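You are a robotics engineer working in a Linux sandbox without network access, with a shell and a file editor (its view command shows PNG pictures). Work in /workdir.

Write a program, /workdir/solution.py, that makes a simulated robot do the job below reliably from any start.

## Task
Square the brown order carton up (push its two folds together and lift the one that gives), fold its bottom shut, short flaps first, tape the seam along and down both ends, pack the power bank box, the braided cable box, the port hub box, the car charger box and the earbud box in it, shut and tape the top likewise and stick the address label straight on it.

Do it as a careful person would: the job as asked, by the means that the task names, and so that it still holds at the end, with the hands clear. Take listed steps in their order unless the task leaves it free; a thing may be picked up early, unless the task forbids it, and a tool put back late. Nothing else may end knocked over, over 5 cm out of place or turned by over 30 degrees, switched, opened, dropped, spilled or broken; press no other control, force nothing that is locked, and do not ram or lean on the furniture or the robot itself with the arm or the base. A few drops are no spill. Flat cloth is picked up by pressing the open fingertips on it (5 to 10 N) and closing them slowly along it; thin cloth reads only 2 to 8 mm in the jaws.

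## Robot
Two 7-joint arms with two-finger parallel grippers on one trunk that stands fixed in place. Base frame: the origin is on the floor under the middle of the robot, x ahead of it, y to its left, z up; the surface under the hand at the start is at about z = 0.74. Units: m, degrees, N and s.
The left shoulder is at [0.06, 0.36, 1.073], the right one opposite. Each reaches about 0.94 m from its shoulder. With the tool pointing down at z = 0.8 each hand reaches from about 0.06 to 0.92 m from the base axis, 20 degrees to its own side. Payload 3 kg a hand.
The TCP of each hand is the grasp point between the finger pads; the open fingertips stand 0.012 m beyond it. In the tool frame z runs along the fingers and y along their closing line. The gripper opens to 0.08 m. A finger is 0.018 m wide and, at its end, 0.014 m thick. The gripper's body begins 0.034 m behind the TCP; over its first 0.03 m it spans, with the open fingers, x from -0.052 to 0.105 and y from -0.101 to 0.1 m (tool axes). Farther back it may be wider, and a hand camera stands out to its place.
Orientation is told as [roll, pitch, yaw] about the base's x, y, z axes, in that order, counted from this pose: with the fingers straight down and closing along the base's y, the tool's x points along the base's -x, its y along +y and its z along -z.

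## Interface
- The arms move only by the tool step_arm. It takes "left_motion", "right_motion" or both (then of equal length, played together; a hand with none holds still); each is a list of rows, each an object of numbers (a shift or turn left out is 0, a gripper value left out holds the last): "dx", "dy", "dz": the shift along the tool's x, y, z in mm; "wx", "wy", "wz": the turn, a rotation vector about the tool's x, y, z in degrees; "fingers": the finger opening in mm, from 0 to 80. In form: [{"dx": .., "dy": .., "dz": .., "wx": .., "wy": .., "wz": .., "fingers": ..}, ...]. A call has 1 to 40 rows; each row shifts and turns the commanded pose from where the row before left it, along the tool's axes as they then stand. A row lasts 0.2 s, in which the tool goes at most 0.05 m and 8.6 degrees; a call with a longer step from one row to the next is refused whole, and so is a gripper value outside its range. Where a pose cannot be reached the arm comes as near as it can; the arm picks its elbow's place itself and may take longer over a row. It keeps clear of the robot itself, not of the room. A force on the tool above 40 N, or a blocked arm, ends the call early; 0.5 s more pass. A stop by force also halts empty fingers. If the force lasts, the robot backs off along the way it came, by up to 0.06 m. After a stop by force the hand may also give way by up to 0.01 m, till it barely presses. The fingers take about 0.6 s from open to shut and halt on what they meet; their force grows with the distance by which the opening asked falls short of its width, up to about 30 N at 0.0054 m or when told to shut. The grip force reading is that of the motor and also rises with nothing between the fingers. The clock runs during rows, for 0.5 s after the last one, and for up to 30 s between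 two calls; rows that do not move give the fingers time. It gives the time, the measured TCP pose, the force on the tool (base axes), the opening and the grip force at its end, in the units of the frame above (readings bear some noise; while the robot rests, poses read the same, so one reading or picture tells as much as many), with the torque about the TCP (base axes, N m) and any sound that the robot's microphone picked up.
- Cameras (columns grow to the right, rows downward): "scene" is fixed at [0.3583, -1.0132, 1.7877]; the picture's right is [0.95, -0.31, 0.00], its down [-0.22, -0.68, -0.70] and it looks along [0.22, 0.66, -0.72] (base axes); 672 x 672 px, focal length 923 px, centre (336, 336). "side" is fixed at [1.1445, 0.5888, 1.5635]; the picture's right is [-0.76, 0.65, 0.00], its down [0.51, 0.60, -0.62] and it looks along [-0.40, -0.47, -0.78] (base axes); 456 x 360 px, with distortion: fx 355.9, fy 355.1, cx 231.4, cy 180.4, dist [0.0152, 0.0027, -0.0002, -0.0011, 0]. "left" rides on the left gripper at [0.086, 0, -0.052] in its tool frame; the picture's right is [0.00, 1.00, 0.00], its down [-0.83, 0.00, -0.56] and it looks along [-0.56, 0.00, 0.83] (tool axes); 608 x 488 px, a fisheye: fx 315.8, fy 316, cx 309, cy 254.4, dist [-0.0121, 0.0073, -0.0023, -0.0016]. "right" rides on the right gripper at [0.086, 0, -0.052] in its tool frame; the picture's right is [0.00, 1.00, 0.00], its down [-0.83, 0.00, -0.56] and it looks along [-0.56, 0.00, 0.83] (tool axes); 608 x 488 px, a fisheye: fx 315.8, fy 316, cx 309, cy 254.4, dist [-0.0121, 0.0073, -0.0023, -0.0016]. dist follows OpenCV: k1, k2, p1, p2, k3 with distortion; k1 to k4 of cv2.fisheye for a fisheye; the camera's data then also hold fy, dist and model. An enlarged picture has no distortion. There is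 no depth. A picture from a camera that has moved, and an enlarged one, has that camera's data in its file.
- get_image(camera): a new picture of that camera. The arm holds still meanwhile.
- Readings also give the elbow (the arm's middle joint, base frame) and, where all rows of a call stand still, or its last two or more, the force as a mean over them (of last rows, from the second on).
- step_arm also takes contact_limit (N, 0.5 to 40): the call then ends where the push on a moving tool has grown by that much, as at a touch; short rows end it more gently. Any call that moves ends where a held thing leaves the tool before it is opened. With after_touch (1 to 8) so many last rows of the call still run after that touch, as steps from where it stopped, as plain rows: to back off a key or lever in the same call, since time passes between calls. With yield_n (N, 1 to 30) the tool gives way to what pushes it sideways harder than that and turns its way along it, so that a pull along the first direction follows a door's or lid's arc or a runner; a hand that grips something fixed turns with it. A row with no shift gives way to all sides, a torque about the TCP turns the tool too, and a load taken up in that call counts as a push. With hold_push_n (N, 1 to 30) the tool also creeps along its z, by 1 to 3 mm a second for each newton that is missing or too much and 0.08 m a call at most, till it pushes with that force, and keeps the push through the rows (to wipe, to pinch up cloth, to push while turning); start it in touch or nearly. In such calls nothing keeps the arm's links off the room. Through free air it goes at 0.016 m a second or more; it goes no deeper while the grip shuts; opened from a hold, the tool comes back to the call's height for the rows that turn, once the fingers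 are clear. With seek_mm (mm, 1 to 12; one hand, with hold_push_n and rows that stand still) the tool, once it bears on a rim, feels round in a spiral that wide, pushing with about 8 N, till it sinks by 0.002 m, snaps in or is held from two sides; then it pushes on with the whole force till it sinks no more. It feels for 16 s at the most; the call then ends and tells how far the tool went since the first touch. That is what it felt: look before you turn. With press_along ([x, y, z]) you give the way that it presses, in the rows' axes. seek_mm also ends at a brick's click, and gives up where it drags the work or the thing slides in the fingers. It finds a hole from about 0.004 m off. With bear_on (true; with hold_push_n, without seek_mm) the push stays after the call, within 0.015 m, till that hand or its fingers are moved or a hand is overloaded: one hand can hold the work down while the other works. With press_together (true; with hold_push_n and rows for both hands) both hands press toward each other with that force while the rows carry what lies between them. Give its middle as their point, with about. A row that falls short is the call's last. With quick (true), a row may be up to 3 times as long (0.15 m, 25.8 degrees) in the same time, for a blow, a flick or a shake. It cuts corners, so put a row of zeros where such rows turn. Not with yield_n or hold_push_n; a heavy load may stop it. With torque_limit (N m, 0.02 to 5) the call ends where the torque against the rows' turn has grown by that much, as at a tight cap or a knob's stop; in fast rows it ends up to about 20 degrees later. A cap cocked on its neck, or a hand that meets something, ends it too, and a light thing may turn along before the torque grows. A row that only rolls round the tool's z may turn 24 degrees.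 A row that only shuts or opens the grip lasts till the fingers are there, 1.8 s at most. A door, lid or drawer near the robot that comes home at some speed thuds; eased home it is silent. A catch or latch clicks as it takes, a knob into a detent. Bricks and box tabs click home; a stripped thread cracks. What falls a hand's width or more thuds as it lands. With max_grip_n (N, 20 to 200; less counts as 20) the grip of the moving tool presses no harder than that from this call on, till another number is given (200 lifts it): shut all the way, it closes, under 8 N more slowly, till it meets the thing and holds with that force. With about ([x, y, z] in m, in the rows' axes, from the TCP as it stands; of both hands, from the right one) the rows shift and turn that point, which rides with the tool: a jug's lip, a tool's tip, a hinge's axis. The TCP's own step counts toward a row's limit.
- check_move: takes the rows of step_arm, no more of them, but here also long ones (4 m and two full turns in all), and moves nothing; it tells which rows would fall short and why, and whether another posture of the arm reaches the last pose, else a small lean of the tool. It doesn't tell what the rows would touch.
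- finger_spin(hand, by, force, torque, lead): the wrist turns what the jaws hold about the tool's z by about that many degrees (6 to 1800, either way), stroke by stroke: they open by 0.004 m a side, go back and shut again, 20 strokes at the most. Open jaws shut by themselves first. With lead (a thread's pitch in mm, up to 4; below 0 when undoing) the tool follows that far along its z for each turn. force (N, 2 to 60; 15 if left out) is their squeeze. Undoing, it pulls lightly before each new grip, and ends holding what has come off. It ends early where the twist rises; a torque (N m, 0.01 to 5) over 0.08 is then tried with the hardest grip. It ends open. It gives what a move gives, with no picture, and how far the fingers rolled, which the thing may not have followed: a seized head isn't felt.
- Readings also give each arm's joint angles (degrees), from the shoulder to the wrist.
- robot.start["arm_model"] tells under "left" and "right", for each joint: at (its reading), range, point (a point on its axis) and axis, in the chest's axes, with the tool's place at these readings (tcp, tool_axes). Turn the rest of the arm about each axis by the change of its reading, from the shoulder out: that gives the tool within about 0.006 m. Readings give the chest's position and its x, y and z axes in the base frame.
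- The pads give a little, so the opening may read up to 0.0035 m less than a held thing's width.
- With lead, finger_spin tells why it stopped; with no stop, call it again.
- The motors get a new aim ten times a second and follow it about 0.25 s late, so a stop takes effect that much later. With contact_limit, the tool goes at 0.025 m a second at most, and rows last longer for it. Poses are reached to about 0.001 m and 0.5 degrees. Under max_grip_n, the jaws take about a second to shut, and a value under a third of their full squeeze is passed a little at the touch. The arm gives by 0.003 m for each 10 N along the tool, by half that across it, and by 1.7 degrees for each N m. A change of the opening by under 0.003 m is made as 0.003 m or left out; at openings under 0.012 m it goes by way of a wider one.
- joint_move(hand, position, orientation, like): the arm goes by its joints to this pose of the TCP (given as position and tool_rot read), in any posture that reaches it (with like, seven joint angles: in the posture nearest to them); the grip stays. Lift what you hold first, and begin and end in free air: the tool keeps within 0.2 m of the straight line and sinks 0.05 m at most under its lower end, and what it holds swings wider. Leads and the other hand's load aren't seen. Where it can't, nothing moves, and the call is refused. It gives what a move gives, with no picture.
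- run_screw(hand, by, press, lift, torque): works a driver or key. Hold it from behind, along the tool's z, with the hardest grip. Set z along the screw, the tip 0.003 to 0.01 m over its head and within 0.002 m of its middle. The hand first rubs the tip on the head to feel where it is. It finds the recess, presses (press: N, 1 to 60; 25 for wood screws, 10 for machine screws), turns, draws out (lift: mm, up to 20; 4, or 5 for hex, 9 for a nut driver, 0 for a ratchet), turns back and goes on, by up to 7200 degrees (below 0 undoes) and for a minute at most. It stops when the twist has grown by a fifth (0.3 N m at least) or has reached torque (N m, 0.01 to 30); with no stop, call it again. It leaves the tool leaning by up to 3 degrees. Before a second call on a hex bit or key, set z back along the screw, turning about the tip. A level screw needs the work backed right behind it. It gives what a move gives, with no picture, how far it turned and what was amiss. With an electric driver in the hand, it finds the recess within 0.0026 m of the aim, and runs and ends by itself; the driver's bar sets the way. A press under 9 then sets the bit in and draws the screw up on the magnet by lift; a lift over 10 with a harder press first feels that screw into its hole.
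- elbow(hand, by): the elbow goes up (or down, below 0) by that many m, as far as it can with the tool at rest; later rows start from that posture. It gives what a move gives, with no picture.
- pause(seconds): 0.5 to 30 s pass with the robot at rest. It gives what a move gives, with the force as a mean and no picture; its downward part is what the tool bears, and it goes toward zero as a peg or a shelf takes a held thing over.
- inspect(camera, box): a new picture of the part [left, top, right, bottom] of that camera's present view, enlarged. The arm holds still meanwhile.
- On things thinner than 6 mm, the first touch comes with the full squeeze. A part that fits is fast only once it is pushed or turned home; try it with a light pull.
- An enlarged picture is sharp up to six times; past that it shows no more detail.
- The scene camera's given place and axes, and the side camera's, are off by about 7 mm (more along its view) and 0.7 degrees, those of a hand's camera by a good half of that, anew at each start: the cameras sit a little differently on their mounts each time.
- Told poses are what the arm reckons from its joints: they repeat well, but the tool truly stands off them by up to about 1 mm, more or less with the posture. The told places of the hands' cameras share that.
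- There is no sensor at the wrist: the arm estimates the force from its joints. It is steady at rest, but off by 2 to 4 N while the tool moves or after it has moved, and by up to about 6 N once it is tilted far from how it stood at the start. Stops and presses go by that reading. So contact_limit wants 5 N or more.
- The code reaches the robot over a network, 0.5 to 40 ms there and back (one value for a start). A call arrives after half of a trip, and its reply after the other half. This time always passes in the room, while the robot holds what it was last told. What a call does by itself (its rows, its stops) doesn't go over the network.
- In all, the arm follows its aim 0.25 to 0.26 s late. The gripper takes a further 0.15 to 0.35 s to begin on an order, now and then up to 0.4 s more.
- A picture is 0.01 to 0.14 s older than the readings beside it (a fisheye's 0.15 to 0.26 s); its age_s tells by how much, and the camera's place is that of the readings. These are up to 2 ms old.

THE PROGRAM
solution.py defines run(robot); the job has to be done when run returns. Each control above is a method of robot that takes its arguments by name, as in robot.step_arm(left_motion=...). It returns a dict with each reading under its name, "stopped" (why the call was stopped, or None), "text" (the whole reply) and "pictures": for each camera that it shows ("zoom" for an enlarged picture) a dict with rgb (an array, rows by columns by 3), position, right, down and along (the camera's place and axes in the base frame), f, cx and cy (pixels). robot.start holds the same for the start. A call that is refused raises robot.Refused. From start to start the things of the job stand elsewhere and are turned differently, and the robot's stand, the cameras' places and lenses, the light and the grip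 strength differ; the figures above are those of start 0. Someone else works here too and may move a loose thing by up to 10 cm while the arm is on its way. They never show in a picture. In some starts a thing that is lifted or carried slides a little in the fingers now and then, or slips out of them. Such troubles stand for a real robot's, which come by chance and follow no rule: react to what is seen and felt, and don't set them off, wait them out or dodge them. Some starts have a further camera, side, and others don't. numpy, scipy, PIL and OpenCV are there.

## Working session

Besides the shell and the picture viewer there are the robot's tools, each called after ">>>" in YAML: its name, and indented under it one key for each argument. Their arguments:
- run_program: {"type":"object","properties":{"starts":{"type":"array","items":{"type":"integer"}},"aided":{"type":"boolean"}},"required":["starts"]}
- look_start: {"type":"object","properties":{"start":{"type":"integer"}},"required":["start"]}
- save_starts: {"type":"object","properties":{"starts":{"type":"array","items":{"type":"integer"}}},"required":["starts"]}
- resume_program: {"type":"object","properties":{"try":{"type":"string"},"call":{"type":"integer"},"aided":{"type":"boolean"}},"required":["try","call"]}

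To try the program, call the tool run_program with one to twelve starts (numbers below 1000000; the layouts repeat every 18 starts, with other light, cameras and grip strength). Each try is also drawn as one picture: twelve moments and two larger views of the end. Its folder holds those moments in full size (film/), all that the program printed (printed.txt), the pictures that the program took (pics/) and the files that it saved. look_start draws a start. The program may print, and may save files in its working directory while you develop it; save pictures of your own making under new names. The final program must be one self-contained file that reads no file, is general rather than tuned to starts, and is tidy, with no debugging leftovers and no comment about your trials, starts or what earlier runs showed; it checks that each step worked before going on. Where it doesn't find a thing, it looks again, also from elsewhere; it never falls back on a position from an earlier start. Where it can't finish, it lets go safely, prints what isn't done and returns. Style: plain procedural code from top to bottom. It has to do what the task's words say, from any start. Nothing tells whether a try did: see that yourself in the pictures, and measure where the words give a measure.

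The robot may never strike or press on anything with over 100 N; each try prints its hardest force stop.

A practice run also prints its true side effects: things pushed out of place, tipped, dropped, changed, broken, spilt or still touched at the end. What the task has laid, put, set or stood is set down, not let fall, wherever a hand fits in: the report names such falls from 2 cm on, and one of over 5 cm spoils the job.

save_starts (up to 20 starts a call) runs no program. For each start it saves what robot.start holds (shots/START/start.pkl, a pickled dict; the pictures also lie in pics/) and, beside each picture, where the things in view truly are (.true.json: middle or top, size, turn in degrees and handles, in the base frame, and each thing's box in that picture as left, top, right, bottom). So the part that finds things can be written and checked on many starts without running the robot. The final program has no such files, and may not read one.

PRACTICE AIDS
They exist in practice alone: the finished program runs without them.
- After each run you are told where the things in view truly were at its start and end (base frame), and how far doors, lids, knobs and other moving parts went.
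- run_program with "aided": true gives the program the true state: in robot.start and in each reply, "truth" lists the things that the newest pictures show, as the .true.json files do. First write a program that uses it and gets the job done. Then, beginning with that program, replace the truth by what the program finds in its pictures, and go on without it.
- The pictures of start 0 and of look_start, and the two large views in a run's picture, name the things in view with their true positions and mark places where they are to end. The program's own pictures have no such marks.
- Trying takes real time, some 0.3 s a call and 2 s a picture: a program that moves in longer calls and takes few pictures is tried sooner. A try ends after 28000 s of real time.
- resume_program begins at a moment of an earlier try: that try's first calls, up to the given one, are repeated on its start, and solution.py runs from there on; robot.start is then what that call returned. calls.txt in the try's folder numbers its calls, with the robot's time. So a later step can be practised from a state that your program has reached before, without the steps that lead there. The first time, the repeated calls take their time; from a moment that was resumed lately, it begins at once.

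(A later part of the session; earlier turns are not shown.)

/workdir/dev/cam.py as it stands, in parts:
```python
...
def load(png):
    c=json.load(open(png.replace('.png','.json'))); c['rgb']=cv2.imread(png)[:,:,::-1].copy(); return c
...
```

```bash
cd /workdir; cat src/c_carton.py
```

```text
# ---------------------------------------------------------------- opening the carton

def find_lying(spread):
    """Look for the tube that lies on a long wall, opened to about this angle; give its flat pose and angle."""
    go_home()
    views = []
    for shift in ([0, 0, 0], [0.06, -0.06, -0.04], [-0.04, 0.06, 0.02]):
        move(*[(home(hand)[0] + np.multiply(shift, [1, side_of(hand), 1]), None) for hand in HANDS])
        views += look(*HANDS)
        fits = [fit_thing(views, "brown", lying_faces, [*pose, angle], (0.02, 0.02, 10, 6))
                for pose in spot(views, "brown", flat_faces, range(-135, -44, 5))[:2] for angle in spread]
        state["fits"] = fits
        values, share = max(fits, key=lambda result: result[1], default=(None, 0))
        if share > 0.5:
            return values[:3], values[3]
    raise Failed("the carton was not found")


def tune_cameras():
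    """Measure the cameras' colours on the table, and their places on the hands by the flat carton."""
    state.update(grey=dict.fromkeys(HANDS, np.zeros(3)), mount=dict.fromkeys(HANDS, np.zeros(6)))
    go_home()
    state["grey"] = {view["hand"]: measure_grey(view) for view in look(*HANDS)}
    for _ in range(3):
        flat, _ = find_lying([2])
        middle, views = at(flat, WIDTH / 2, 0, 1.04), []
        for x, y, camera in ((0, 0.16, (-1, 0)), (-0.11, 0.17, (0, 1)), (0.09, 0.16, (0, 1)), (0, 0.16, (1, 0.2))):
            move(*[(middle + [x, y * side, 0], down(BASE, (camera[0], camera[1] * side))) for side in (1, -1)])
            views += look(*HANDS)
        mounts, share = measure_mounts(views, flat)
        if share > 0.8:
            state["mount"] = mounts
            return
    raise Failed("the cameras' pictures of the carton do not agree")


def drag(hand, touch, shift, newtons):
    """Press the fingertips on a thing at the target touch and slide it along the table."""
    move_one(hand, [above(touch, 0.07), above(touch, 0.008)])
    press(hand, -UP, newtons, 0.025)
    move_one(hand, (state["aim"][hand][0] + shift, None), step=0.008)
    move_one(hand, raised(hand, 0.07), step=0.02)


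def clear_of_gun(flat, gun):
    """Slide the flat carton away from the gun's roller if the hand has no room between them."""
    gap = local(flat, at(gun, GUN_ROLLER[0], -GUN_ROLLER[1], 0))[0] - ROLLER_RADIUS - LENGTH / 2 - WIDTH
    if gap > 0.036:
        return flat
    touch = at(flat, 0.2, 0, TABLE + 0.013 + TIP), down(flat, (1, 0)), 80
    drag("right", touch, way(flat, gap - 0.044, 0), 9)
    return find_lying([2])[0]


def fold_targets(flat, spread, press, shift=0.0, roll=0.0, lean=0.0):
    """Both hands' targets on the two folds of the lying tube, opened to the angle spread."""
    pivot = np.array([LENGTH / 2 + shift, TABLE + BOARD])
    low = pivot + LENGTH * np.array([-cos(roll), sin(roll)])
    high = pivot + WIDTH * np.array([cos(spread - roll), sin(spread - roll)])
    push = (press - 0.004 * sin(spread / 2)) * unit(high - low) * [1, roll > 0]
    low, high = low + push, high - push
    axes = down(flat, (-1, 0), (-lean, 0))
    left = at(flat, low[0], 0, low[1]) + axes @ [0.009, 0, -0.0098]
    right = at(flat, high[0] + 0.009, 0, high[1] + 0.0035)
    return (left, axes), (right, down(flat, (1, 0)))


def beside_folds(flat, out, z):
    """Both hands' targets with the fingertips at this height, this far outside the two folds."""
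    return ((at(flat, -LENGTH / 2 - out, 0, TABLE + z + TIP), down(flat, (-1, 0)), 60),
            (at(flat, LENGTH / 2 + WIDTH + out, 0, TABLE + z + TIP), down(flat, (1, 0)), 60))


def open_tube(flat):
    """Push the two folds together, lift the right one and work the creases well past square."""
    move(*beside_folds(flat, -0.03, 0.14))
    seen, share = fit_thing(look(*HANDS), "brown", flat_faces, flat)
    if share < 0.6 or np.linalg.norm(seen[:2] - flat[:2]) > 0.012:
        raise Failed("the carton has moved")
    flat = seen
    move(*beside_folds(flat, -0.012, 0.05))
    settle()
    move_both([beside_folds(flat, -0.012, 0.02), beside_folds(flat, 0.017, 0.02)], step=0.008)
    if move(*beside_folds(flat, 0.014, 0.005), step=0.005, touch=12):
        raise Failed("there is no room beside the folds")
    move(*beside_folds(flat, 0.013, 0.0015), step=0.005)
    lifting = [(2, 0.017), (6, 0.017), (12, 0.012), (20, 0.007), (30, 0.005), (40, 0.004)]
    move_both([fold_targets(flat, *point) for point in lifting], step=0.006)
    working = [(42, 0.004, 0.08), (55, 0.004, 0.1, 3, 20), (70, 0.004, 0.1, 8, 30), (90, 0.004, 0.1, 16, 40),
               (110, 0.004, 0.1, 25, 50), (120, 0.004, 0.1, 30, 52), (130, 0.004, 0.1, 34, 54),
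               (120, 0.002, 0.1, 30, 52), (110, 0.002, 0.1, 25, 50), (90, 0.002, 0.1, 14, 40),
               (70, 0.002, 0.1, 5, 28), (60, 0.002, 0.1, 2, 20), (48, -0.005, 0.1, 1, 15)]
    move_both([fold_targets(flat, *point) for point in working], step=0.012, angle=3)
    left, right = state["aim"]["left"][0], state["aim"]["right"][0]
    move([(left + way(flat, -0.01, 0, 0.06), None), (at(flat, -0.08, 0, 1.0), down(flat, (-1, 0)))],
         [(right + way(flat, 0.02, 0, 0.03), None), (at(flat, 0.36, 0, 1.05), None)])


def grip(hand, width, what):
    """Shut the fingers and make sure that they hold something of this width."""
    fingers(**{hand: 0})
    if not max(width - 0.005, 0.001) < opening(hand) < width + 0.003:
        raise Failed("the fingers missed " + what)


def stand_tube(lying, spread):
    """Pinch the upper bottom flap of the lying tube and stand the tube on its top flaps."""
    level = down(lying, (-1, 0), (0, -90))
    pinch = at(lying, WIDTH * cos(spread) - 0.06, -0.119, TABLE + 0.0056 + WIDTH * sin(spread))
    before = pinch + way(lying, 0, -0.07)
    move(left=[(at(lying, -0.18, -0.14, 1.03), down(lying, (-1, 0)), 50),
               (before + way(lying, -0.06, 0, 0.1), down(lying, (-1, 0), (0, -45))), (before, level)])
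    move(left=(pinch, level), step=0.02)
    grip("left", BOARD, "the flap")
    place = np.array([0.675, 0.0, -50.0])
    ahead = np.array([0, 0, -90.0])
    move(left=[raised("left", 0.03), (np.array([0.61, 0.0, 0.99]), down(ahead, (-1, 0), (0, -90))),
               (np.array([0.68, 0.05, 1.09]), down(ahead, (-1, 0), (0, -45))),
               (np.array([0.72, 0.08, 1.08]), down(ahead, (-1, 0))),
               (at(place, -0.06, 0.092, 1.04), down(place, (-1, 0))),
               (at(place, -0.06, 0.092, 1.003), None)], step=0.02, angle=5)
    return place


def square_tube(place, spread):
    """With a long flap in each hand, shear the standing tube until it rests square."""
    def targets(pose, angle, z):
        offset = -WIDTH * cos(angle)
        back = max(0.0, offset) / 2
        return ((at(pose, -0.06 - back, 0.092, z), down(pose, (-1, 0))),
                (at(pose, 0.09 + offset - back, 0.092 - 0.184 * sin(angle), z), down(pose, (1, 0), (20, 0))))

    right = targets(place, spread, 1.004)[1]
    move(right=above(right, 0.07, 60))
    move(right=right, step=0.02)
    grip("right", BOARD, "the flap")
    move_both([targets(place, angle, 1.01) for angle in np.linspace(spread, 133, 6)], step=0.015)
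    call("pause", seconds=30)
    path = [targets(place, angle, 1.01) for angle in (120, 105, 90)]
    path += [targets(place + (WORK - place) * part, 90, 1.01) for part in (0.25, 0.5, 0.75, 1)]
    move_both(path + [targets(WORK, 90, 1.002)], step=0.015)
    fingers(left=30, right=30)
    move(raised("left", 0.06), raised("right", 0.06))
    state["carton"] = WORK


def square_up():
    tune_cameras()
    go_home("left")
    gun = search("right", *GUN)
    for _ in range(4):
        pose, spread = find_lying([2, 45])
        if spread > 30:
            break
        try:
            open_tube(clear_of_gun(pose, gun))
        except Failed:
            back_off()
    else:
        raise Failed("the carton did not open")
    square_tube(stand_tube(pose, spread), 71)
    corner, _ = see_carton(RIM_ON_FLAPS, UPRIGHT)
    if abs(corner - 90) > 8:
        raise Failed("the carton did not stay square")


# ---------------------------------------------------------------- folding the flaps

# How the far, left, near and right flaps rest after each step, counted from upright toward shut.
UPRIGHT, SPLAYED, OPEN = (0, 0, 0, 0), (0, -38, 0, -38), (-15, -38, -40, -38)
CREASED, FOLDED, SHUT = (60, -38, 60, -38), (90, 52, 90, 52), (90, 90, 90, 90)


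def flap_point(carton, rim, side, angle, reach, along):
    """A point of a flap and the flap's outward normal.

    side is the flap's outward direction (u, w), angle counts from upright toward shut,
    reach is the distance from the crease and along the shift along the crease.
    """
    out = way(carton, *side)
    crease = at(carton, side[0] * LENGTH / 2 + abs(side[1]) * along, side[1] * WIDTH / 2 + abs(side[0]) * along, rim)
    return crease + reach * (UP * cos(angle) - out * sin(angle)), out * cos(angle) + UP * sin(angle)


def on_flap(carton, rim, side, angle, reach, axes, along=0.0):
    """The target that puts the shut fingertips on the outside of a flap."""
    point, normal = flap_point(carton, rim, side, angle, reach, along)
    clear = 0.004 + 0.009 * abs(normal @ axes[:, 0]) + 0.014 * abs(normal @ axes[:, 1])
    return point + clear * normal - TIP * axes[:, 2], axes


def astride_flap(carton, rim, side, angle, reach, axes, jaws, along=0.0):
    """The target that has a flap between the open jaws, with the inner fingertip on its inside."""
    point, _ = flap_point(carton, rim, side, angle, reach, along)
    outward = axes[:, 1] * np.sign(axes[:, 1] @ way(carton, *side))
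    return point - TIP * axes[:, 2] + outward * jaws / 2000, axes, jaws


def splay(targets):
    """Bend two facing flaps outward at once, so that the carton stays where it is."""
    start = targets(12, 0.065, 8, 70)
    move(above(start[0], 0.05), above(start[1], 0.05))
    move(*start, step=0.02)
    bend = [(0, 0.065, 8, 60), (-15, 0.065, 5), (-30, 0.065, 0), (-45, 0.065, -5), (-60, 0.065, -10), (-75, 0.065, -10)]
    move_both([targets(*point) for point in bend], step=0.01)
    call("pause", seconds=3)
    move_both([targets(*point) for point in ((-50, 0.065, -5), (-25, 0.075, 0), (-15, 0.115, 0))], step=0.02)


def splay_long_flaps(carton, rim):
    def targets(angle, reach, lean, jaws=50):
        return [astride_flap(carton, rim + 0.003, (0, side), angle, reach,
                             down(carton, (-side, 0), (0, side * lean)), jaws) for side in (1, -1)]

    splay(targets)


def splay_near_flap(carton, rim):
    """Bend the near short flap out of the forearms' way; the far one is only sprung against it."""
    def targets(angle, reach, lean, jaws=50):
        return (astride_flap(carton, rim - 0.002, (-1, 0), angle, reach, down(carton, (0, 1), (-lean, 0)), jaws),
                astride_flap(carton, rim - 0.002, (1, 0), max(angle, -33), reach, down(carton, (0, -1), (-15, -15)),
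                             jaws, -0.02))

    splay(targets)


def crease_short_flaps(carton, rim):
    """Fold both short flaps in at once and well past level, so that they rest half shut."""
    def targets(angle, reach, part):
        left = down(carton, (0, -1), (-21 * part, 15 * part))
        right = down(carton, (0, -1), (16 * part - 10, -6))
        return (on_flap(carton, rim - 0.005, (-1, 0), angle, reach, left, 0.015),
                on_flap(carton, rim - 0.005, (1, 0), angle, reach, right, 0.015))

    outward = -10 if rim == RIM_ON_FLAPS else -28
    start = targets(outward, 0.074, 0)
    move(above(start[0], 0.04, 0), above(start[1], 0.04, 0))
    folding = [(outward, 0.074, 0), (0, 0.074, 0), (15, 0.072, 0.3), (30, 0.065, 0.6), (45, 0.058, 0.9), (60, 0.05, 1),
               (75, 0.044, 1), (90, 0.043, 1), (111, 0.043, 1)]
    move_both([targets(*point) for point in folding], step=0.008)
    call("pause", seconds=10)
    move_both([targets(*point) for point in ((80, 0.046, 1), (50, 0.055, 1), (25, 0.09, 0.6))], step=0.02)
    move(left=(at(carton, -0.04, 0.02, rim + 0.11), down(carton, (0, -1))),
         right=(at(carton, 0.1, -0.24, rim + 0.12), down(carton, (0, -1))))


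def fold_long_flaps(carton, rim):
    """Hold the short flaps down with the left hand and fold the long ones over them."""
    holding = turn(way(carton, 1, 0), -35) @ turn(way(carton, 0, 1), -16) @ down(carton, (0, -1))

    def front(angle, reach=0.07, lean=58):
        return on_flap(carton, rim, (0, -1), angle, reach, down(carton, (0, -1), (0, -lean)), 0.01)

    def back(angle, reach=0.07, lean=55):
        return on_flap(carton, rim, (0, 1), angle, reach, down(carton, (0, -1), (0, lean)), -0.01)

    start = front(-55)
    aside = start[0] + way(carton, 0, -0.03)
    move(left=(at(carton, 0.028, 0.015, rim + 0.08), holding, 80), right=(aside + 0.06 * UP, start[1], 0))
    move(left=(at(carton, 0.028, 0.015, rim - 0.002), None), right=(aside, None), step=0.01)
    move(right=[front(angle) for angle in (-55, -35, -20, -5, 10, 25, 40, 55, 66)], step=0.008)
    move(left=(state["aim"]["left"][0] + way(carton, 0, 0.02, 0.09), None), step=0.02)
    start = back(-55)
    aside = start[0] + way(carton, 0, 0.03)
    move(right=[front(angle) for angle in (80, 90, 96)], step=0.005)
    move(left=[(aside + 0.08 * UP, start[1], 0), (aside, None)], step=0.03)
    move(left=[back(angle) for angle in (-55, -35, -15, 5, 25, 45, 65, 80, 93)], step=0.008)
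    call("pause", seconds=10)
    move([back(60), back(35, 0.09, 45), (at(carton, -0.06, 0.06, rim + 0.12), down(carton, (-1, -1), (-10, 15)))],
         [front(60), front(35, 0.09, 45), (at(carton, 0.05, -0.22, rim + 0.13), down(carton, (0, -1)))], step=0.02)


def bend_flaps(step, rim, before, after):
    """Do a step until the flaps are seen to rest as they should after it."""
    for _ in range(3):
        try:
            step(state["carton"], rim)
        except Failed:
            back_off()
        _, flaps = see_carton(rim, after, before)
        changed = np.not_equal(before, after)
        if np.abs(flaps - after)[changed].max() < 22:
            return
    raise Failed("the flaps did not stay as they were bent")


def hold_shut(carton, rim):
    """Press both long flaps down with the two fingers of the left hand."""
    holding = at(carton, -0.09, 0, rim + 0.013), down(carton, (-1, 0), (-20, 0)), 80
    move(left=above(holding, 0.09))
    move(left=above(holding, 0.012), step=0.01)
    press("left", -UP, 9, 0.025)
```

```bash
cd /workdir; cat src/d_tape.py; cat src/f_label.py; cat src/g_run.py
```

```text
# ---------------------------------------------------------------- taping

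# The gun's axes: u toward its nose, v across in its plane, and through it from the roll's open side.
GUN_ROLLER = np.array([0.185, 0.037, 0.018])  # from the grip on the handle
GUN_GRIP = turn([0, 1, 0], -15) @ np.diag([-1.0, -1.0, 1.0])  # the tool's axes in the gun's
ROLLER_RADIUS = 0.0125
GUN = "tape gun", "red", gun_faces, range(30, 151, 6)
LABEL = "address label", "white", label_faces, range(-66, 67, 6)
WALL = LENGTH / 2 + 0.004 + ROLLER_RADIUS  # the roller's place when it touches an end


def gun_lying(gun):
    """The target for the grip on the gun that lies with its handle at this flat pose."""
    axes = np.column_stack([way(gun, 1, 0), way(gun, 0, -1), -UP])
    return at(gun, 0, 0, TABLE + 0.041), axes @ GUN_GRIP


def gun_at(carton, u, z, pitch, twist=0.0):
    """The target that puts the roller at (u, z) over the seam; at pitch 40 the handle is upright.

    With twist the hand turns on by that angle, so that the jaws spring the roller against a wall.
    """
    nose = way(carton, cos(50 + pitch), 0, -sin(50 + pitch))
    through = way(carton, 0, 1)
    axes = np.column_stack([nose, np.cross(through, nose), through])
    return at(carton, u, 0, z) - axes @ state["roller"], turn(through, twist) @ axes @ GUN_GRIP


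def take_gun():
    """Find the gun and lift it by its handle; give the target at which to let it go again."""
    label = search("right", *LABEL)
    gun = close_in("right", search("right", *GUN), lambda pose: above(gun_lying(pose), 0.14, 80), *GUN)
    position, axes = gun_lying(gun)
    # Where the hand's body would touch the label, it tips toward the robot until the gun is off the table.
    crowded = np.linalg.norm(at(gun, -0.009, -0.09, 0)[:2] - label[:2]) < 0.095
    tipped = turn(way(gun, 1, 0), -9 * crowded) @ axes
    move(right=(position + 0.04 * UP, tipped, 45))
    settle("right")
    if move(right=(position, tipped), step=0.005, touch=8):
        raise Failed("the hand met something over the gun's handle")
    fingers(right=0)
    move(right=(position + 0.012 * UP, axes), step=0.004)
    grip("right", 0.022, "the gun's handle")
    state["roller"] = GUN_ROLLER.copy()
    move(right=raised("right", 0.19), step=0.03)
    return position + (0.01 if crowded else 0.001) * UP, axes


def gun_route():
    """Places between the gun's rest and the carton's far end."""
    return [(np.array([0.66, -0.38, 1.08]), down((0, 0, 0), (-1, -1))),
            (np.array([0.70, -0.28, 1.14]), down((0, 0, 0), (-1, 0.4), (-15, -25)))]


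def roll(carton, *points, step=0.006):
    """Lead the roller through points (u, z, pitch[, twist]), turning the gun about the roller."""
    path = []
    for point in points:
        start, end = state["rolled"], np.array([*point, 0.0][:4])
        count = int(np.abs(end - start)[2:].max() // 6) + 1
        path += [gun_at(carton, *(start + (end - start) * (k + 1) / count)) for k in range(count)]
        state["rolled"] = end
    move(right=path, step=step, angle=3)


def tape_far_end(carton, top):
    """Start the tape low on the far end and roll it up to the edge."""
    twist = np.clip(10 + 2 * (26 - state["reading"]["right_gripper_force"]), 9, 19)
    for more in (0, 3, 6):
        roll(carton, (WALL + 0.015, top - 0.066, 70), step=0.02)
        settle("right")
        heard("rip")
        roll(carton, (WALL, top - 0.066, 70), (WALL, top - 0.064, 70, twist + more))
        roll(carton, (WALL, top - 0.04, 70, twist + more + 3), step=0.003)
        if heard("rip"):
            roll(carton, (WALL, top, 70, twist + more + 8), step=0.003)
            roll(carton, (WALL, top, 70))
            return
        roll(carton, (WALL, top - 0.04, 70), (WALL + 0.015, top - 0.04, 70))
    raise Failed("the tape did not take on the carton's end")


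def tape_top(carton, top):
    """Feel for the top with the roller and lay the tape along the seam."""
    edge, level = LENGTH / 2 - 0.004, top + ROLLER_RADIUS
    roll(carton, (WALL + 0.004, level + 0.016, 58), (edge, level + 0.018, 45))
    state["roller"][0] += 0.018 - press("right", -UP, 7, 0.035)
    roll(carton, (0.07, level - 0.005, 45), step=0.008)
    anchor = at(carton, -0.03, 0.082, top + 0.012), down(carton, (0, 1), (0, 35)), 80
    move(left=[raised("left", 0.03), (at(carton, -0.09, 0.1, top + 0.07), down(carton, (-1, 1), (-15, 20))),
               above(anchor, 0.02), above(anchor, 0.007)], step=0.02)
    press("left", -UP, 17, 0.025)
    heard("rip")
    roll(carton, (-0.04, level - 0.005, 42), (-0.11, level - 0.005, 27), (-LENGTH / 2, level - 0.005, 22), step=0.008)
    if not heard("rip"):
        raise Failed("the tape did not run along the seam")


def tape_near_end(carton, top):
    """Roll the tape down the near end and tip the gun until its blade cuts."""
    roll(carton, (-WALL - 0.004, top + 0.009, 10), (-WALL - 0.005, top - 0.004, -10), (-WALL - 0.004, top - 0.015, -42))
    wall, low = -WALL - 0.004 + press("right", way(carton, 1, 0), 6, 0.025), top - 0.055
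    heard("rip")
    roll(carton, (wall + 0.006, top - 0.018, -42), (wall + 0.008, low, -42), step=0.003)
    if not heard("rip"):
        raise Failed("the tape did not run down the carton's end")
    roll(carton, (wall - 0.003, low, -42), (wall - 0.003, low, -12), step=0.012)
    wall += press("right", way(carton, 1, 0), 3, 0.03) - 0.003
    heard("snap")
    for count, pitch in enumerate(np.arange(-8, 15, 2.5)):
        roll(carton, (wall + 0.006 + 0.001 * count, low, pitch))
        if heard("snap"):
            break
    else:
        raise Failed("the tape was not cut")
    roll(carton, (wall - 0.02, low, pitch - 8), (wall - 0.035, top + 0.06, -5), step=0.02)


def put_gun_back(rest):
    move(right=above(rest, 0.2), step=0.03, angle=6)
    move(right=above(rest, 0.035), step=0.03)
    settle("right")
    move(right=rest, step=0.005, touch=8)
    fingers(right=45)
    move(right=raised("right", 0.15))


def tape_seam(carton, rim):
    """Roll tape up the far end, along the seam and down the near end, and cut it."""
    top = rim + 0.004
    state["rolled"] = np.array([WALL + 0.03, top + 0.02, 55, 0])
    move(right=gun_route() + [gun_at(carton, *state["rolled"])], step=0.03, angle=6)
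    tape_far_end(carton, top)
    tape_top(carton, top)
    tape_near_end(carton, top)
    move(left=[raised("left", 0.05), (np.array([0.55, 0.36, 1.1]), down((0, 0, 0), (-1, 0)))])
    roll(carton, (-0.05, 1.0, 25), (0.08, 1.0, 45), step=0.03)
    move(right=gun_route()[::-1], step=0.03, angle=6)


def shut_and_tape(rim, before):
    """Fold the short flaps in, the long ones over them, and tape the seam."""
    bend_flaps(crease_short_flaps, rim, before, CREASED)
    bend_flaps(fold_long_flaps, rim, CREASED, FOLDED)
    hold_shut(state["carton"], rim)
    rest = take_gun()
    state["dev"]("gun")
    tape_seam(state["carton"], rim)
    put_gun_back(rest)
    _, flaps = see_carton(rim, SHUT, FOLDED)
    if flaps.min() < 75:
        raise Failed("the tape does not hold the flaps down")


def shut_bottom():
    bend_flaps(splay_long_flaps, RIM_ON_FLAPS, UPRIGHT, SPLAYED)
    shut_and_tape(RIM_ON_FLAPS, SPLAYED)


# ---------------------------------------------------------------- the label

LID = RIM_ON_BOTTOM + 0.004


def at_label_end(label, level, u, z, jaws, lean):
    """The target with the lower fingertip this far along and above the near end of a label at this level."""
    axes = down(label, (0, -1), (-lean, 0))
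    across = way(label, cos(lean), 0, sin(lean))
    return at(label, u - 0.057, 0, level + z) + 0.002 * axes[:, 2] + across * jaws / 2000, axes, jaws


def peel_label():
    """Get a finger under the label's free end, bend that end up, pinch it and peel the label off the feeder."""
    def end(pose, u, z, jaws=50):
        return at_label_end(pose, FEEDER_TOP, u, z, jaws, 30)

    label = close_in("right", search("right", *LABEL), lambda pose: above(end(pose, -0.016, 0), 0.13, 80), *LABEL)
    move(right=above(end(label, -0.016, 0), 0.03))
    settle("right")
    move(right=[end(label, -0.016, 0), end(label, -0.003, 0)], step=0.005)
    bending = [(0, 0), (0.0005, 0.006), (0.002, 0.012), (0.005, 0.018), (0.009, 0.025), (0.015, 0.031)]
    move(right=[end(label, *point) for point in bending], step=0.003)
    move(right=[end(label, 0.018, 0.035, jaws) for jaws in (*range(45, 0, -5), 0, 0, 0)], step=0.003)
    move(right=[end(label, 0.025, 0.05, 0), end(label, 0.06, 0.13, 0)], step=0.005)
    move(right=raised("right", 0.07), step=0.02)


def lay_label(goal):
    """Let the label's hanging end touch the lid, roll the rest down after it and let go."""
    def end(u, z, jaws=0):
        return at_label_end(goal, LID, u, z, jaws, 40)

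    move(right=end(0.05, 0.14), step=0.02)
    move(right=end(0.05, 0.105), step=0.005)
    move(right=[end(0.045, 0.09), end(0.03, 0.07), end(0.02, 0.05), end(0.014, 0.031)], step=0.003)
    move(right=[end(0.014, 0.031, jaws) for jaws in (*range(5, 30, 5), 30, 30, 30)], step=0.003)
    move(right=end(-0.01, 0.035, 30), step=0.003)
    move(right=end(-0.03, 0.09, 30), step=0.01)


def see_label(goal):
    """The flat pose of the label on the lid, or None."""
    move(right=(at(goal, 0, 0, 1.03), down(goal, (0, -1)), 80))
    views = look("right")
    label = locate(views, "white", lambda pose: label_faces(pose, LID), goal[2] + np.arange(-90, 90, 6))
    return label if label is not None and np.linalg.norm(label[:2] - goal[:2]) < 0.08 else None


def press_label(label):
    """Dab the label down all over with the two fingertips."""
    axes, level = down(label, (0, -1)), LID + TIP
    move(right=(at(label, 0, 0, level + 0.01), axes, 0))
    level += 0.01 - press("right", -UP, 5, 0.025)
    for jaws in (0, 36, 72):
        for w in (0, -0.025, 0.025):
            spot_on = at(label, 0, w, level), axes, jaws
            move(right=[raised("right", 0.012), above(spot_on, 0.008), above(spot_on, 0.008), above(spot_on, 0.008),
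                        above(spot_on, -0.003), above(spot_on, -0.003)], step=0.01)
    move(right=raised("right", 0.1))


def stick_label():
    goal = shifted(state["carton"], 0, 0.045)
    peel_label()
    state["dev"]("label")
    lay_label(goal)
    label = see_label(goal)
    if label is None:
        raise Failed("the label is not on the lid")
    press_label(label)
    label = see_label(goal)
    go_home()
    if label is None or abs(label[2] - goal[2]) > 8:
        raise Failed("the label does not sit straight")


# ---------------------------------------------------------------- the job

STEPS = [("squaring the carton up", square_up), ("shutting and taping its bottom", shut_bottom),
         ("turning it over", stand_open), ("packing the boxes", pack_boxes),
         ("shutting and taping its top", shut_top), ("sticking the label on", stick_label)]


def run(robot):
    state.update(robot=robot, reading=robot.start, aim={})
    settle()
    for count, (_, step) in enumerate(STEPS):
        try:
            step()
        except Failed as trouble:
            print("Not done: %s. The reason: %s." % (", ".join(name for name, _ in STEPS[count:]), trouble))
            back_off()
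            return
    print("The carton is packed, taped and labelled.")
```

```bash
cd /workdir; cat src/e_pack.py; cat dev/tail.py; cat dev/e1.py; cat dev/mk.sh dev/n.sh
```

```text
# ---------------------------------------------------------------- turning the carton over

def clamp_targets(carton, z, over, lean, squeeze):
    """Both hands' targets on the long walls of the carton, turned over by this angle between them."""
    pair = []
    for side in (1, -1):
        out = way(carton, 0, side)
        axes = turn(way(carton, 0, 1), over) @ down(carton, (0, side), (0, side * lean))
        clear = WIDTH / 2 + BOARD - squeeze + 0.009 * abs(out @ axes[:, 0])
        pair.append((at(carton, 0, 0, z) + clear * out - TIP * axes[:, 2], axes, 80))
    return pair


def turn_over(carton):
    """Take the carton between both hands, turn it over and set it down on its taped bottom."""
    low, squeeze = RIM_ON_FLAPS - DEPTH + 0.022, 0.006
    start = clamp_targets(carton, low, 0, 45, -0.02)
    move(above(start[0], 0.16), above(start[1], 0.16))
    move(*start, step=0.03)
    settle()
    move(*clamp_targets(carton, low, 0, 45, squeeze), step=0.005)
    near = np.array([0.62, 0.0, -15.0])
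    path = [(carton, low + 0.03, 0, 45), (near, 0.96, 0, 60), (near, 0.96, 0, 75)]
    path += [(near, 0.96, over, 90) for over in range(0, 181, 20)]
    path += [(near, 0.96, 180, 105), (PACK, 0.86, 180, 114)]
    move_both([clamp_targets(*point, squeeze) for point in path], step=0.015, angle=6)
    move(*clamp_targets(PACK, RIM_ON_BOTTOM - 0.023, 180, 114, squeeze), step=0.005)
    move(*clamp_targets(PACK, RIM_ON_BOTTOM - 0.023, 180, 114, -0.03), step=0.01)
    move([raised("left", 0.12), (at(PACK, 0, 0.22, 1.02), down(PACK, (-1, 0)))],
         [raised("right", 0.12), (at(PACK, 0, -0.22, 1.02), down(PACK, (-1, 0)))])
    state["carton"] = PACK


def stand_open():
    """Stand the carton on its bottom and bend its top flaps out of the hands' way."""
    turn_over(state["carton"])
    see_carton(RIM_ON_BOTTOM, UPRIGHT)
    bend_flaps(splay_long_flaps, RIM_ON_BOTTOM, UPRIGHT, SPLAYED)
    bend_flaps(splay_near_flap, RIM_ON_BOTTOM, SPLAYED, OPEN)


# ---------------------------------------------------------------- packing

FLOOR = TABLE + 0.007  # the inside of the bottom
ROOM = 0.024  # inside the carton the hand can go this far from the middle toward an end
CARRY = 0.99
# Each box's name, colour and size, the hand on its side, its place along the carton, the level that it is
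# laid on, and how far from the middle it is then pushed. The first three lie side by side across the bottom.
BOXES = [("power bank box", "yellow", (0.135, 0.058, 0.036), "left", -ROOM, 0, -0.071),
         ("braided cable box", "green", (0.14, 0.05, 0.026), "left", ROOM, 0, 0.078),
         ("port hub box", "white", (0.1, 0.052, 0.028), "right", ROOM, 0, 0.027),
         ("car charger box", "red", (0.088, 0.045, 0.036), "left", -0.018, -0.002, 0),
         ("earbud box", "blue", (0.075, 0.056, 0.038), "left", -0.013, 0.034, 0)]


def lean_to_reach(hand, position, heading):
    """The least lean of the wrist against the heading with which the hand gets to this position."""
    for lean in range(15, 40, 5):
        if in_reach(hand, position, down((0, 0, heading), (1, 0), (-lean, 0))):
            return lean
    return 40


def box_faces(colour, size):
    """The model of a box. Of the white one only the top shows against the table."""
    top = TABLE + size[2]
    return lambda box: prism(box, oblong(*size[:2]), top if colour == "white" else TABLE, top)


def roomy_spot(hand, box):
    """The nearest place at which the hand's body clears the carton and the label feeder."""
    if hand == "right":
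        return np.clip(box[:2], [0.86, -0.195], [0.9, -0.16])
    return np.clip(box[:2], [0.56, state["carton"][1] + 0.22], [0.9, 0.55])


def drag_box(hand, box, height, goal):
    """Slide a box along the table under the shut fingertips."""
    top = at(box, 0, 0, TABLE + height)
    lean = 15 if max(box[0], goal[0]) < 0.86 else 25
    axes = down(BASE, (0, side_of(hand)), (-lean, 0))
    touch = top - TIP * axes[:, 2] + 0.014 * sin(lean) * UP + [0.014, 0, 0.002], axes, 0
    move_one(hand, (np.array([min(box[0], 0.76), box[1], CARRY]), axes, 0))
    drag(hand, touch, [*(goal - box[:2]), 0], 6)


def box_grip(hand, box, size):
    """The target for a grip across a box's width, and the lean of the wrist in it."""
    heading = wrap(box[2] - 30 * side_of(hand), 180) + 30 * side_of(hand)
    lean = lean_to_reach(hand, at(box, 0, 0, TABLE + 0.11), heading)
    height = max(0.018, size[2] - 0.011)
    return (at(box, 0, 0, TABLE + height), down((0, 0, heading), (1, 0), (-lean, 0))), lean, height


def take_box(hand, name, colour, size):
    """Find a box, grip it and lift it; tell the lean of the wrist and the height of the grip."""
    def hover(pose):
        position, axes = box_grip(hand, pose, size)[0]
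        return position - 0.12 * axes[:, 2], axes, 80

    thing = name, colour, box_faces(colour, size)
    box = search(hand, *thing)
    for _ in range(2):
        if np.linalg.norm(roomy_spot(hand, box) - box[:2]) > 0.012:
            drag_box(hand, box, size[2], roomy_spot(hand, box))
            box = search(hand, *thing)
    box = close_in(hand, box, hover, *thing)
    target, lean, height = box_grip(hand, box, size)
    move_one(hand, above(target, 0.05, size[1] * 1000 + 18))
    settle(hand)
    if move_one(hand, target, step=0.005, touch=8):
        raise Failed("the fingers landed on something")
    grip(hand, size[1], "the " + name)
    clear = np.array([min(box[0], 0.78), box[1] + side_of(hand) * 0.05, 0.92])
    move_one(hand, [raised(hand, 0.06), (clear, None), (clear + 0.07 * UP, None)], step=0.025)
    return lean, height


def inside(hand, carton, u, z, lean):
    """The target inside the carton for a hand that closes along the carton's length."""
    side = side_of(hand)
    w = side * (0.063 * sin(lean) - 0.0265 * cos(lean))
    return at(carton, u, w, z), down(carton, (0, side), (0, -side * lean))


def lay_box(hand, carton, u, level, size, lean, height):
    """Set the held box down on what lies at this level, and let go."""
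    z = level + height
    move_one(hand, [inside(hand, carton, u, CARRY, lean), inside(hand, carton, u, max(z + 0.03, 0.83), lean)], step=0.025)
    settle(hand)
    if not move_one(hand, inside(hand, carton, u, z + 0.01, lean), step=0.005, touch=8):
        move_one(hand, inside(hand, carton, u, z - 0.008, lean), step=0.002, touch=6)
    state["dev"]("gap", tool(hand)[0][2] - z)
    move_one(hand, (None, None, size[1] * 1000 + 12))
    call("pause", seconds=0.5)
    move_one(hand, raised(hand, 0.035), step=0.02)


def push_box(hand, carton, end, face, top, lean):
    """Get behind the box just laid and push it with the back of a finger until its side is at face."""
    z, jaws = top + 0.002, np.clip(face - ROOM - 0.014, 0, 0.04)
    move_one(hand, (*inside(hand, carton, -end * ROOM, z + 0.025, lean), 0))
    call("pause", seconds=0.5)
    move_one(hand, inside(hand, carton, -end * ROOM, z, lean), step=0.008)
    move_one(hand, inside(hand, carton, end * (face - jaws - 0.014), z, lean), step=0.008)
    move_one(hand, [(None, None, mm) for mm in np.linspace(0, jaws * 2000, 6)])
    call("pause", seconds=0.5)
    move_one(hand, inside(hand, carton, 0, z + 0.02, lean), step=0.02)


def backstop(carton):
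    """The right hand's target with a finger behind the carton's near end."""
    axes = down(carton, (0, -1), (0, -60))
    return at(carton, -LENGTH / 2 - 0.06, -WIDTH / 2 + 0.008, TABLE + 0.05) - TIP * axes[:, 2], axes, 80


def put_box_in(hand, size, u, level, face, lean, height):
    carton = state["carton"]
    lay_box(hand, carton, u, FLOOR + level, size, lean, height)
    if face < 0:
        stop = backstop(carton)
        aside = stop[0] + way(carton, -0.02, -0.08, 0.04), *stop[1:]
        move(right=[above(aside, 0.08), aside])
        move(right=stop, step=0.02)
        push_box(hand, carton, -1, -face, FLOOR + size[2], lean)
        move(right=[aside, above(aside, 0.08)])
    elif face > 0:
        push_box(hand, carton, 1, face, FLOOR + size[2], lean)
    move_one(hand, inside(hand, carton, 0, CARRY, lean))


def in_carton(hand, colour):
    """Look into the carton and tell whether a box of this colour lies there."""
    carton = state["carton"]
    move_one(hand, (at(carton, 0, -0.02 * side_of(hand), 1.03), down(carton, (0, side_of(hand))), 80))
    view, = look(hand)
    floor = np.array([[at(carton, u, w, FLOOR + 0.035) for u in np.arange(-0.12, 0.121, 0.004)]
                      for w in np.arange(-0.08, 0.081, 0.004)])
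    area = np.sum(sample(likeness(view, colour), project(view, floor)) > 0.55) * 0.004 ** 2
    state["dev"]("area", colour, area)
    return area > 0.0008


def pack_boxes():
    for name, colour, size, hand, u, level, face in BOXES:
        for _ in range(4):
            try:
                put_box_in(hand, size, u, level, face, *take_box(hand, name, colour, size))
            except Failed:
                back_off()
            packed = in_carton(hand, colour)
            see_carton(RIM_ON_BOTTOM, OPEN)
            if packed:
                break
        else:
            raise Failed("the %s is not in the carton" % name)


def slide_carton(carton):
    """Take the carton by its two short flaps and slide it to the place of work."""
    def targets(pose, z, out):
        return ((at(pose, -LENGTH / 2 - 0.002 - out, 0.02, z), down(pose, (0, 1), (0, 0))),
                (at(pose, LENGTH / 2 + 0.002 + out / 2, -0.04, z), down(pose, (0, -1), (0, -22))))

    z = RIM_ON_BOTTOM + 0.066
    start = targets(carton, z, 0.027)
    move(above(start[0], 0.07, 80), above(start[1], 0.07, 80))
    move(above(start[0], -0.015), start[1], step=0.02)
    move(*targets(carton, z, 0), step=0.01)
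    fingers(left=0, right=0)
    move_both([targets(carton + (WORK - carton) * part, z + 0.002, 0) for part in (0.25, 0.5, 0.75, 1)], step=0.01)
    fingers(left=60, right=30)
    move(raised("left", 0.07), raised("right", 0.07))
    state["carton"] = WORK


def shut_top():
    slide_carton(state["carton"])
    loose = (-8, -38, -13, -30)
    see_carton(RIM_ON_BOTTOM, loose)
    shut_and_tape(RIM_ON_BOTTOM, loose)

# ================= dev
import os, sys, time, json, pickle
np.set_printoptions(precision=3,suppress=True,linewidth=200)
_log=open('log.txt','a',buffering=1)
def log(*a): print(*a,file=_log)
def note(*a): log('>',state.get('n'),*a)
def truth(): return state.setdefault('T',{})
def tp(t): return np.array([*t['centre'][:2],t['yaw']])
def ang():
    o={}
    for n,t in state.get('Tn',{}).items():
        if 'now' in t: o[n.split()[3][0]+n.split()[4][0].upper()]=round(t['now'])
    return ' '.join(f'{k}={v}' for k,v in sorted(o.items()) if v and k not in('bW','rW'))
_call=call
def call(name,**k):
    state['n']=state.get('n',0)+1
    r=_call(name,**k)
    if 'truth' in r:
        t=r['truth']; t=t.get('things',t) if isinstance(t,dict) else t
        if name=='get_image' and state.get('last')=='get_image': state['Tn'].update({x['name']:x for x in t})
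        else: state['Tn']={x['name']:x for x in t}
        truth().update(state['Tn'])
    state['last']=name
    if 'left_position' in r and name not in('get_image','inspect'):
        f=sys._getframe(1)
        while f.f_code.co_name in('move','_move','move_both','move_one','fingers','call'): f=f.f_back
        hs=[h for h in HANDS if h+'_motion' in k or k.get('hand')==h]
        s=f"#{state['n']} {f.f_code.co_name[:12]}:{f.f_lineno} t{r['t']:.0f} "
        for h in HANDS:
            F=r[h+'_ft_force']
            if h in hs or np.linalg.norm(F)>6:
                s+=f"{h[0].upper()}({F[0]:.0f},{F[1]:.0f},{F[2]:.0f})w{r[h+'_width']*1000:.1f} "
                if h in hs: s+=f"{np.round(r[h+'_position'],3)} q{[int(x) for x in r[h+'_joint angles']]} "
        ex=[l for l in r['text'].split('\n') if l and not l.startswith(('left_','right_','t:','chest')) and 'joints allow' not in l]
        log(s+ang(),*( ['!'+str(ex)[:300]] if ex else []))
    return r
def pic(c): return call('get_image',camera=c)['pictures'][c]
def zoomat(c,P,half=.1):
    sys.path.insert(0,'/workdir/dev'); import cam
    k=state.setdefault('cams',{}).get(c)
    if c in HANDS or k is None: k=pic(c)
    state['cams'][c]=k
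    u,v=cam.project(k,P); d=k['f']*half/np.linalg.norm(np.array(P)-k['position']); H,W=k['rgb'].shape[:2]
    return call('inspect',camera=c,box=[int(max(0,u-d)),int(max(0,v-d)),int(min(W,u+d)),int(min(H,v+d))])
_Finit=Failed.__init__
def _fi(self,*a): _Finit(self,*a); note('FAILED',*a)
Failed.__init__=_fi
def shares(): return [round(float(f[1]),2) for f in state['fits']]
def err(p,t,per=180):
    e=(np.array(p[:3])-t)*[1000,1000,1]; e[2]=wrap(e[2],per); return np.round(e,1)
def ck(tag=''):
    C=state.setdefault('ck',{}); C[state['n']]={k:state[k] for k in('mount','grey','carton','aim','roller') if k in state}; C[state['n']]['aim']=dict(state['aim']); C[state['n']]['tag']=tag
    pickle.dump(C,open('ck.pkl','wb'))
_see=see_carton
def see_carton(rim,*g,**k):
    r=_see(rim,*g,**k); Tn=state.get('Tn',{}); c=state['carton']; e=''; t=None
    if rim>.9 and 'brown order carton inside' in Tn: t=Tn['brown order carton inside']; t=np.array([*t['top'][:2],t['yaw']]); e=err(c,t)
    elif 'brown order carton' in Tn: t=tp(Tn['brown order carton']); t[2]=wrap(t[2]+15,180)-15; t=shifted(t,-.002,.091); e=err(c,t)
    note('see',c,'err',e,round(r[0]),r[1].round(),shares(),ang()); ck((rim,g,t,ang())); return r
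_fl=find_lying
def find_lying(g):
    r=_fl(g); t=truth().get('brown order carton'); note('lying',r[0],round(r[1],1),'err',t and err(r[0],tp(t)),shares(),ang()); ck('lying'); return r
_mm=measure_mounts
def measure_mounts(v,f):
    r=_mm(v,f); t=truth().get('brown order carton')
    note('mounts',round(r[1],2),*[np.r_[m[:3]*1000,np.degrees(m[3:])].round(1) for m in r[0].values()],t and err(state['fits'],tp(t))); return r
_loc=locate
def locate(views,colour,model,*h):
    p=_loc(views,colour,model,*h); n={'yellow':'power bank box','green':'braided cable box','blue':'earbud box','red':'car charger box','white':'port hub box'}[colour]
    if h: n='red tape gun' if colour=='red' else 'address label'
    t=truth().get(n); e=''
    if t and p is not None: t=tp(t); t=shifted(t,-.0442,-.0172) if 'gun' in n else t+[0,0,90] if 'label' in n else t; e=err(p,t)
    note(n.split()[-2 if 'box' in n else -1],p,'err',e,shares()); return p
def dev(what,*a):
    if what in('gun','label'): look('right'); note(what,'w',opening('right'),state['reading']['right_gripper_force'],truth().get('red tape gun' if what=='gun' else 'address label'))
    else: note(what,*[round(x,4) if isinstance(x,float) else x for x in a])
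state['dev']=dev
_run=run
def resume(robot,run_,n):
    state.update(robot=robot,reading=robot.start,n=n); C=pickle.load(open(f'/workdir/runs/{run_}/ck.pkl','rb'))
    state.update(C[max(k for k in C if k<=n)]); state['aim']={}; settle()
def run(robot):
    try: main(robot)
    except Failed: pic('scene')
    except Exception:
        import traceback; note(traceback.format_exc())
def main(robot):
    state.update(robot=robot, reading=robot.start, aim={}); settle(); go_home()
    def G():
        pic('right'); t=truth()['red tape gun']; return t
    move(right=(np.array([.66,-.44,.95]),down(BASE,(0,-1)),80))
    for z,u in((.030,.004),(.030,0),(.030,-.008),(.030,-.016),(.030,-.026),(.041,0)):
        t=G(); g=shifted(tp(t),-.0442+u,-.0172); p,a=gun_lying(g); p[2]=TABLE+z
        move(right=(p+.05*UP,a,40)); settle('right'); hit=move(right=(p,a),step=.005,touch=6); fingers(right=0)
        move(right=raised('right',.06),step=.02); call('pause',seconds=4); pic('scene'); t=truth()['red tape gun']
        note(z,u,hit,state['reading']['right_gripper_force'],opening('right'),t['tilt'],t['centre'],state['reading']['right_moment'],force('right'))
        if u==.004: pic('right')
        move(right=(p+.001*UP,a),step=.005); fingers(right=40); move(right=raised('right',.15))
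cd /workdir; cat src/*.py dev/tail.py dev/e1.py > solution.py; python3 -m pyflakes solution.py 2>/dev/null | grep -v 'imported but\|redefinition'; python3 -c "import ast;ast.parse(open('solution.py').read())"
# usage: n.sh RUNPREFIX [grep pattern]: notes of each run
for d in /workdir/runs/$1*; do echo "== $(basename $d)"; grep -E "${2:-^>}" $d/log.txt | cut -c1-${3:-220}; done
```

```bash
cd /workdir; cat dev/vt.py; cat dev/kin.py | head -70; python3 - <<'E'
import json,glob
f=sorted(glob.glob('shots/0/pics/*.true.json'))[0]; print(f)
d=json.load(open(f)); d=d.get('things',d) if isinstance(d,dict) else d
for t in d: print({k:v for k,v in t.items() if k!='box'})
E
```

```text
import sys; sys.path.insert(0,'/workdir/dev')
exec(open('/workdir/src/a_motion.py').read()+open('/workdir/src/b_vision.py').read())
from shots import *; import cam
np.set_printoptions(precision=4,suppress=True,linewidth=200)
def zero(): state['mount']={h:np.zeros(6) for h in HANDS}; state['grey']={h:np.zeros(3) for h in HANDS}
def draw(view,faces,im=None,col=(0,255,0)):
    im=view['rgb'][:,:,::-1].copy() if im is None else im
    for f,r in zip(faces,outline(faces,10)):
        ring=project(view,np.concatenate([f[:,None],r],1)).reshape(-1,2)
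        cv2.polylines(im,[np.int32(ring*16)],True,col,1,cv2.LINE_AA,4)
    return im
import glob
def views_of(run,pat='*'):
    o=[]
    for f in sorted(glob.glob(f'/workdir/runs/{run}/pics/{pat}.png')):
        h=f[:-4].split('_')[-1]
        if h in HANDS and '/000_' not in f:
            c=cam.load(f); c={k:(np.array(v) if isinstance(v,list) else v) for k,v in c.items()}; c['file']=f; o.append((h,c))
    return o
def truth_of(s):
    T={}
    for k in(s%18,s%18+18,s%18+36):
        if k<38: T.update(shot(k)[1])
    return T
SZ={'power bank box':'yellow','braided cable box':'green','car charger box':'red','earbud box':'blue'}
def tpose(t): return np.array([*t['centre'][:2],t['yaw']])
import numpy as np, pickle
from scipy.spatial.transform import Rotation as Rot
ST=pickle.load(open('/workdir/shots/11/start.pkl','rb'))
CH=np.array(ST['chest position'])
def rodr(a,t):
    K=np.array([[0,-a[2],a[1]],[a[2],0,-a[0]],[-a[1],a[0],0]]); return np.eye(3)+np.sin(t)*K+(1-np.cos(t))*K@K
ARM={h:{k:np.array(v,float) for k,v in m.items()} for h,m in ST['arm_model'].items()}
for m in ARM.values(): m['axis']/=np.linalg.norm(m['axis'],axis=1)[:,None]
def fk(h,q):
    m=ARM[h]; R=np.eye(3); t=np.zeros(3); P=[];A=[]
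    for i in range(7):
        P.append(R@m['point'][i]+t+CH); A.append(R@m['axis'][i])
        S=rodr(m['axis'][i],np.radians(q[i]-m['at'][i])); t=t+R@(m['point'][i]-S@m['point'][i]); R=R@S
    return R@m['tcp']+t+CH, R@m['tool_axes'].T, np.array(P), np.array(A)
def ik(h,p,R,q0,it=60,center=.0,margin=3):
    m=ARM[h]; lo,hi=m['range'].T; q=np.array(q0,float)
    for k in range(it):
        x,S,P,A=fk(h,q); e=np.r_[p-x,.3*Rot.from_matrix(R@S.T).as_rotvec()]
        J=np.r_[np.cross(A,x-P).T,.3*A.T]
        free=np.ones(7,bool)
        for _ in range(3):
            Jf=J*free; Ji=Jf.T@np.linalg.inv(Jf@Jf.T+1e-4*np.eye(6)); d=Ji@e
            if center and k<it-10:
                z=-center*((2*q-lo-hi)/(hi-lo))**3*free; d=d+z-Ji@(Jf@z)
            n=q+np.degrees(d); bad=free&(((n<lo+margin)&(d<0)&(q<=lo+margin+1e-6))|((n>hi-margin)&(d>0)&(q>=hi-margin-1e-6)))
            if not bad.any(): break
            free&=~bad
        d*=min(1,.4/(abs(d).max()+1e-9)); q=np.clip(q+np.degrees(d),lo+margin,hi-margin)
        if np.linalg.norm(e)<2e-4 and not(center and k<it-10): break
    return q,np.linalg.norm(e)
def sols(h,p,R,n=20,seed=0):
    lo,hi=ARM[h]['range'].T; rg=np.random.default_rng(seed); out=[]
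    for _ in range(n):
        q0=lo+(hi-lo)*(.15+.7*rg.random(7)); q0[0]*=.5; q0[2]*=.5; q0[1]=abs(q0[1])*.5
        q,e=ik(h,p,R,q0,60,.3)
        if e<1e-3 and all(abs(q-o).max()>25 for o in out): out.append(q)
    return sorted(out,key=lambda q:-np.minimum(q-lo,hi-q).min())
shots/0/pics/000_left.true.json
{'name': 'brown order carton', 'centre': [0.676, 0.099, 0.742], 'size': [0.26, 0.101, 0.004], 'yaw': -82.0, 'tilt': 0, 'foot_top_z': [0.74, 0.743]}
{'name': 'power bank box', 'centre': [0.847, 0.296, 0.758], 'size': [0.135, 0.058, 0.036], 'yaw': -2.0, 'tilt': 0, 'foot_top_z': [0.74, 0.776]}
{'name': 'brown order carton inside', 'top': [0.632, 0.093, 0.833], 'size': [0.248, 0.168], 'yaw': -82.0}
{'name': 'braided cable box', 'centre': [0.845, 0.41, 0.753], 'size': [0.14, 0.05, 0.026], 'yaw': -23.0, 'tilt': 0, 'foot_top_z': [0.74, 0.766]}
{'name': 'port hub box', 'centre': [0.827, -0.249, 0.754], 'size': [0.1, 0.052, 0.028], 'yaw': -11.0, 'tilt': 0, 'foot_top_z': [0.74, 0.768]}
{'name': 'car charger box', 'centre': [0.639, 0.381, 0.758], 'size': [0.088, 0.045, 0.036], 'yaw': -18.0, 'tilt': 0, 'foot_top_z': [0.74, 0.776]}
{'name': 'earbud box', 'centre': [0.653, 0.289, 0.759], 'size': [0.075, 0.056, 0.038], 'yaw': 13.0, 'tilt': 0, 'foot_top_z': [0.74, 0.778]}
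{'name': 'address label', 'centre': [0.817, -0.425, 0.815], 'size': [0.076, 0.114, 0.0], 'yaw': -60.0, 'tilt': 0, 'foot_top_z': [0.814, 0.816]}
{'name': 'brown order carton back wall', 'centre': [0.7, -0.08, 0.752], 'moves': 'turns', 'axis': [-0.99, -0.13, 0.0], 'pivot': [0.718, -0.208, 0.75], 'now': 178.0, 'shut_open': [90.0, 0.0]}
{'name': 'brown order carton back bottom flap', 'centre': [0.605, -0.092, 0.752], 'handles': [[0.574, -0.139, 0.752]], 'moves': 'turns', 'axis': [0.13, -0.99, 0.0], 'pivot': [0.65, -0.086, 0.752], 'now': 0.0, 'shut_open': [90.0, 0.0]}
{'name': 'brown order carton right bottom flap', 'centre': [0.614, -0.132, 0.745], 'handles': [[0.573, -0.108, 0.744]], 'moves': 'turns', 'axis': [-0.13, 0.99, -0.03], 'pivot': [0.66, -0.126, 0.745], 'now': -0.0, 'shut_open': [90.0, 0.0]}
{'name': 'brown order carton right wall', 'centre': [0.706, -0.12, 0.745], 'moves': 'turns', 'axis': [-0.99, -0.13, 0.0], 'pivot': [0.694, -0.03, 0.743], 'now': 2.0, 'shut_open': [90.0, 0.0]}
{'name': 'brown order carton left bottom flap', 'centre': [0.579, 0.126, 0.749], 'handles': [[0.546, 0.092, 0.75]], 'moves': 'turns', 'axis': [0.13, -0.99, 0.03], 'pivot': [0.625, 0.132, 0.749], 'now': 0.0, 'shut_open': [90.0, 0.0]}
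{'name': 'brown order carton right top flap', 'centre': [0.797, -0.107, 0.745], 'handles': [[0.834, -0.102, 0.745]], 'moves': 'turns', 'axis': [0.13, -0.99, 0.03], 'pivot': [0.752, -0.113, 0.745], 'now': -0.0, 'shut_open': [90.0, 0.0]}
{'name': 'brown order carton back top flap', 'centre': [0.796, -0.067, 0.752], 'handles': [[0.833, -0.062, 0.752]], 'moves': 'turns', 'axis': [-0.13, 0.99, 0.0], 'pivot': [0.751, -0.073, 0.752], 'now': 0.0, 'shut_open': [90.0, 0.0]}
{'name': 'brown order carton front bottom flap', 'centre': [0.581, 0.086, 0.742], 'handles': [[0.538, 0.123, 0.742]], 'moves': 'turns', 'axis': [-0.13, 0.99, 0.0], 'pivot': [0.626, 0.092, 0.742], 'now': 0.0, 'shut_open': [90.0, 0.0]}
```

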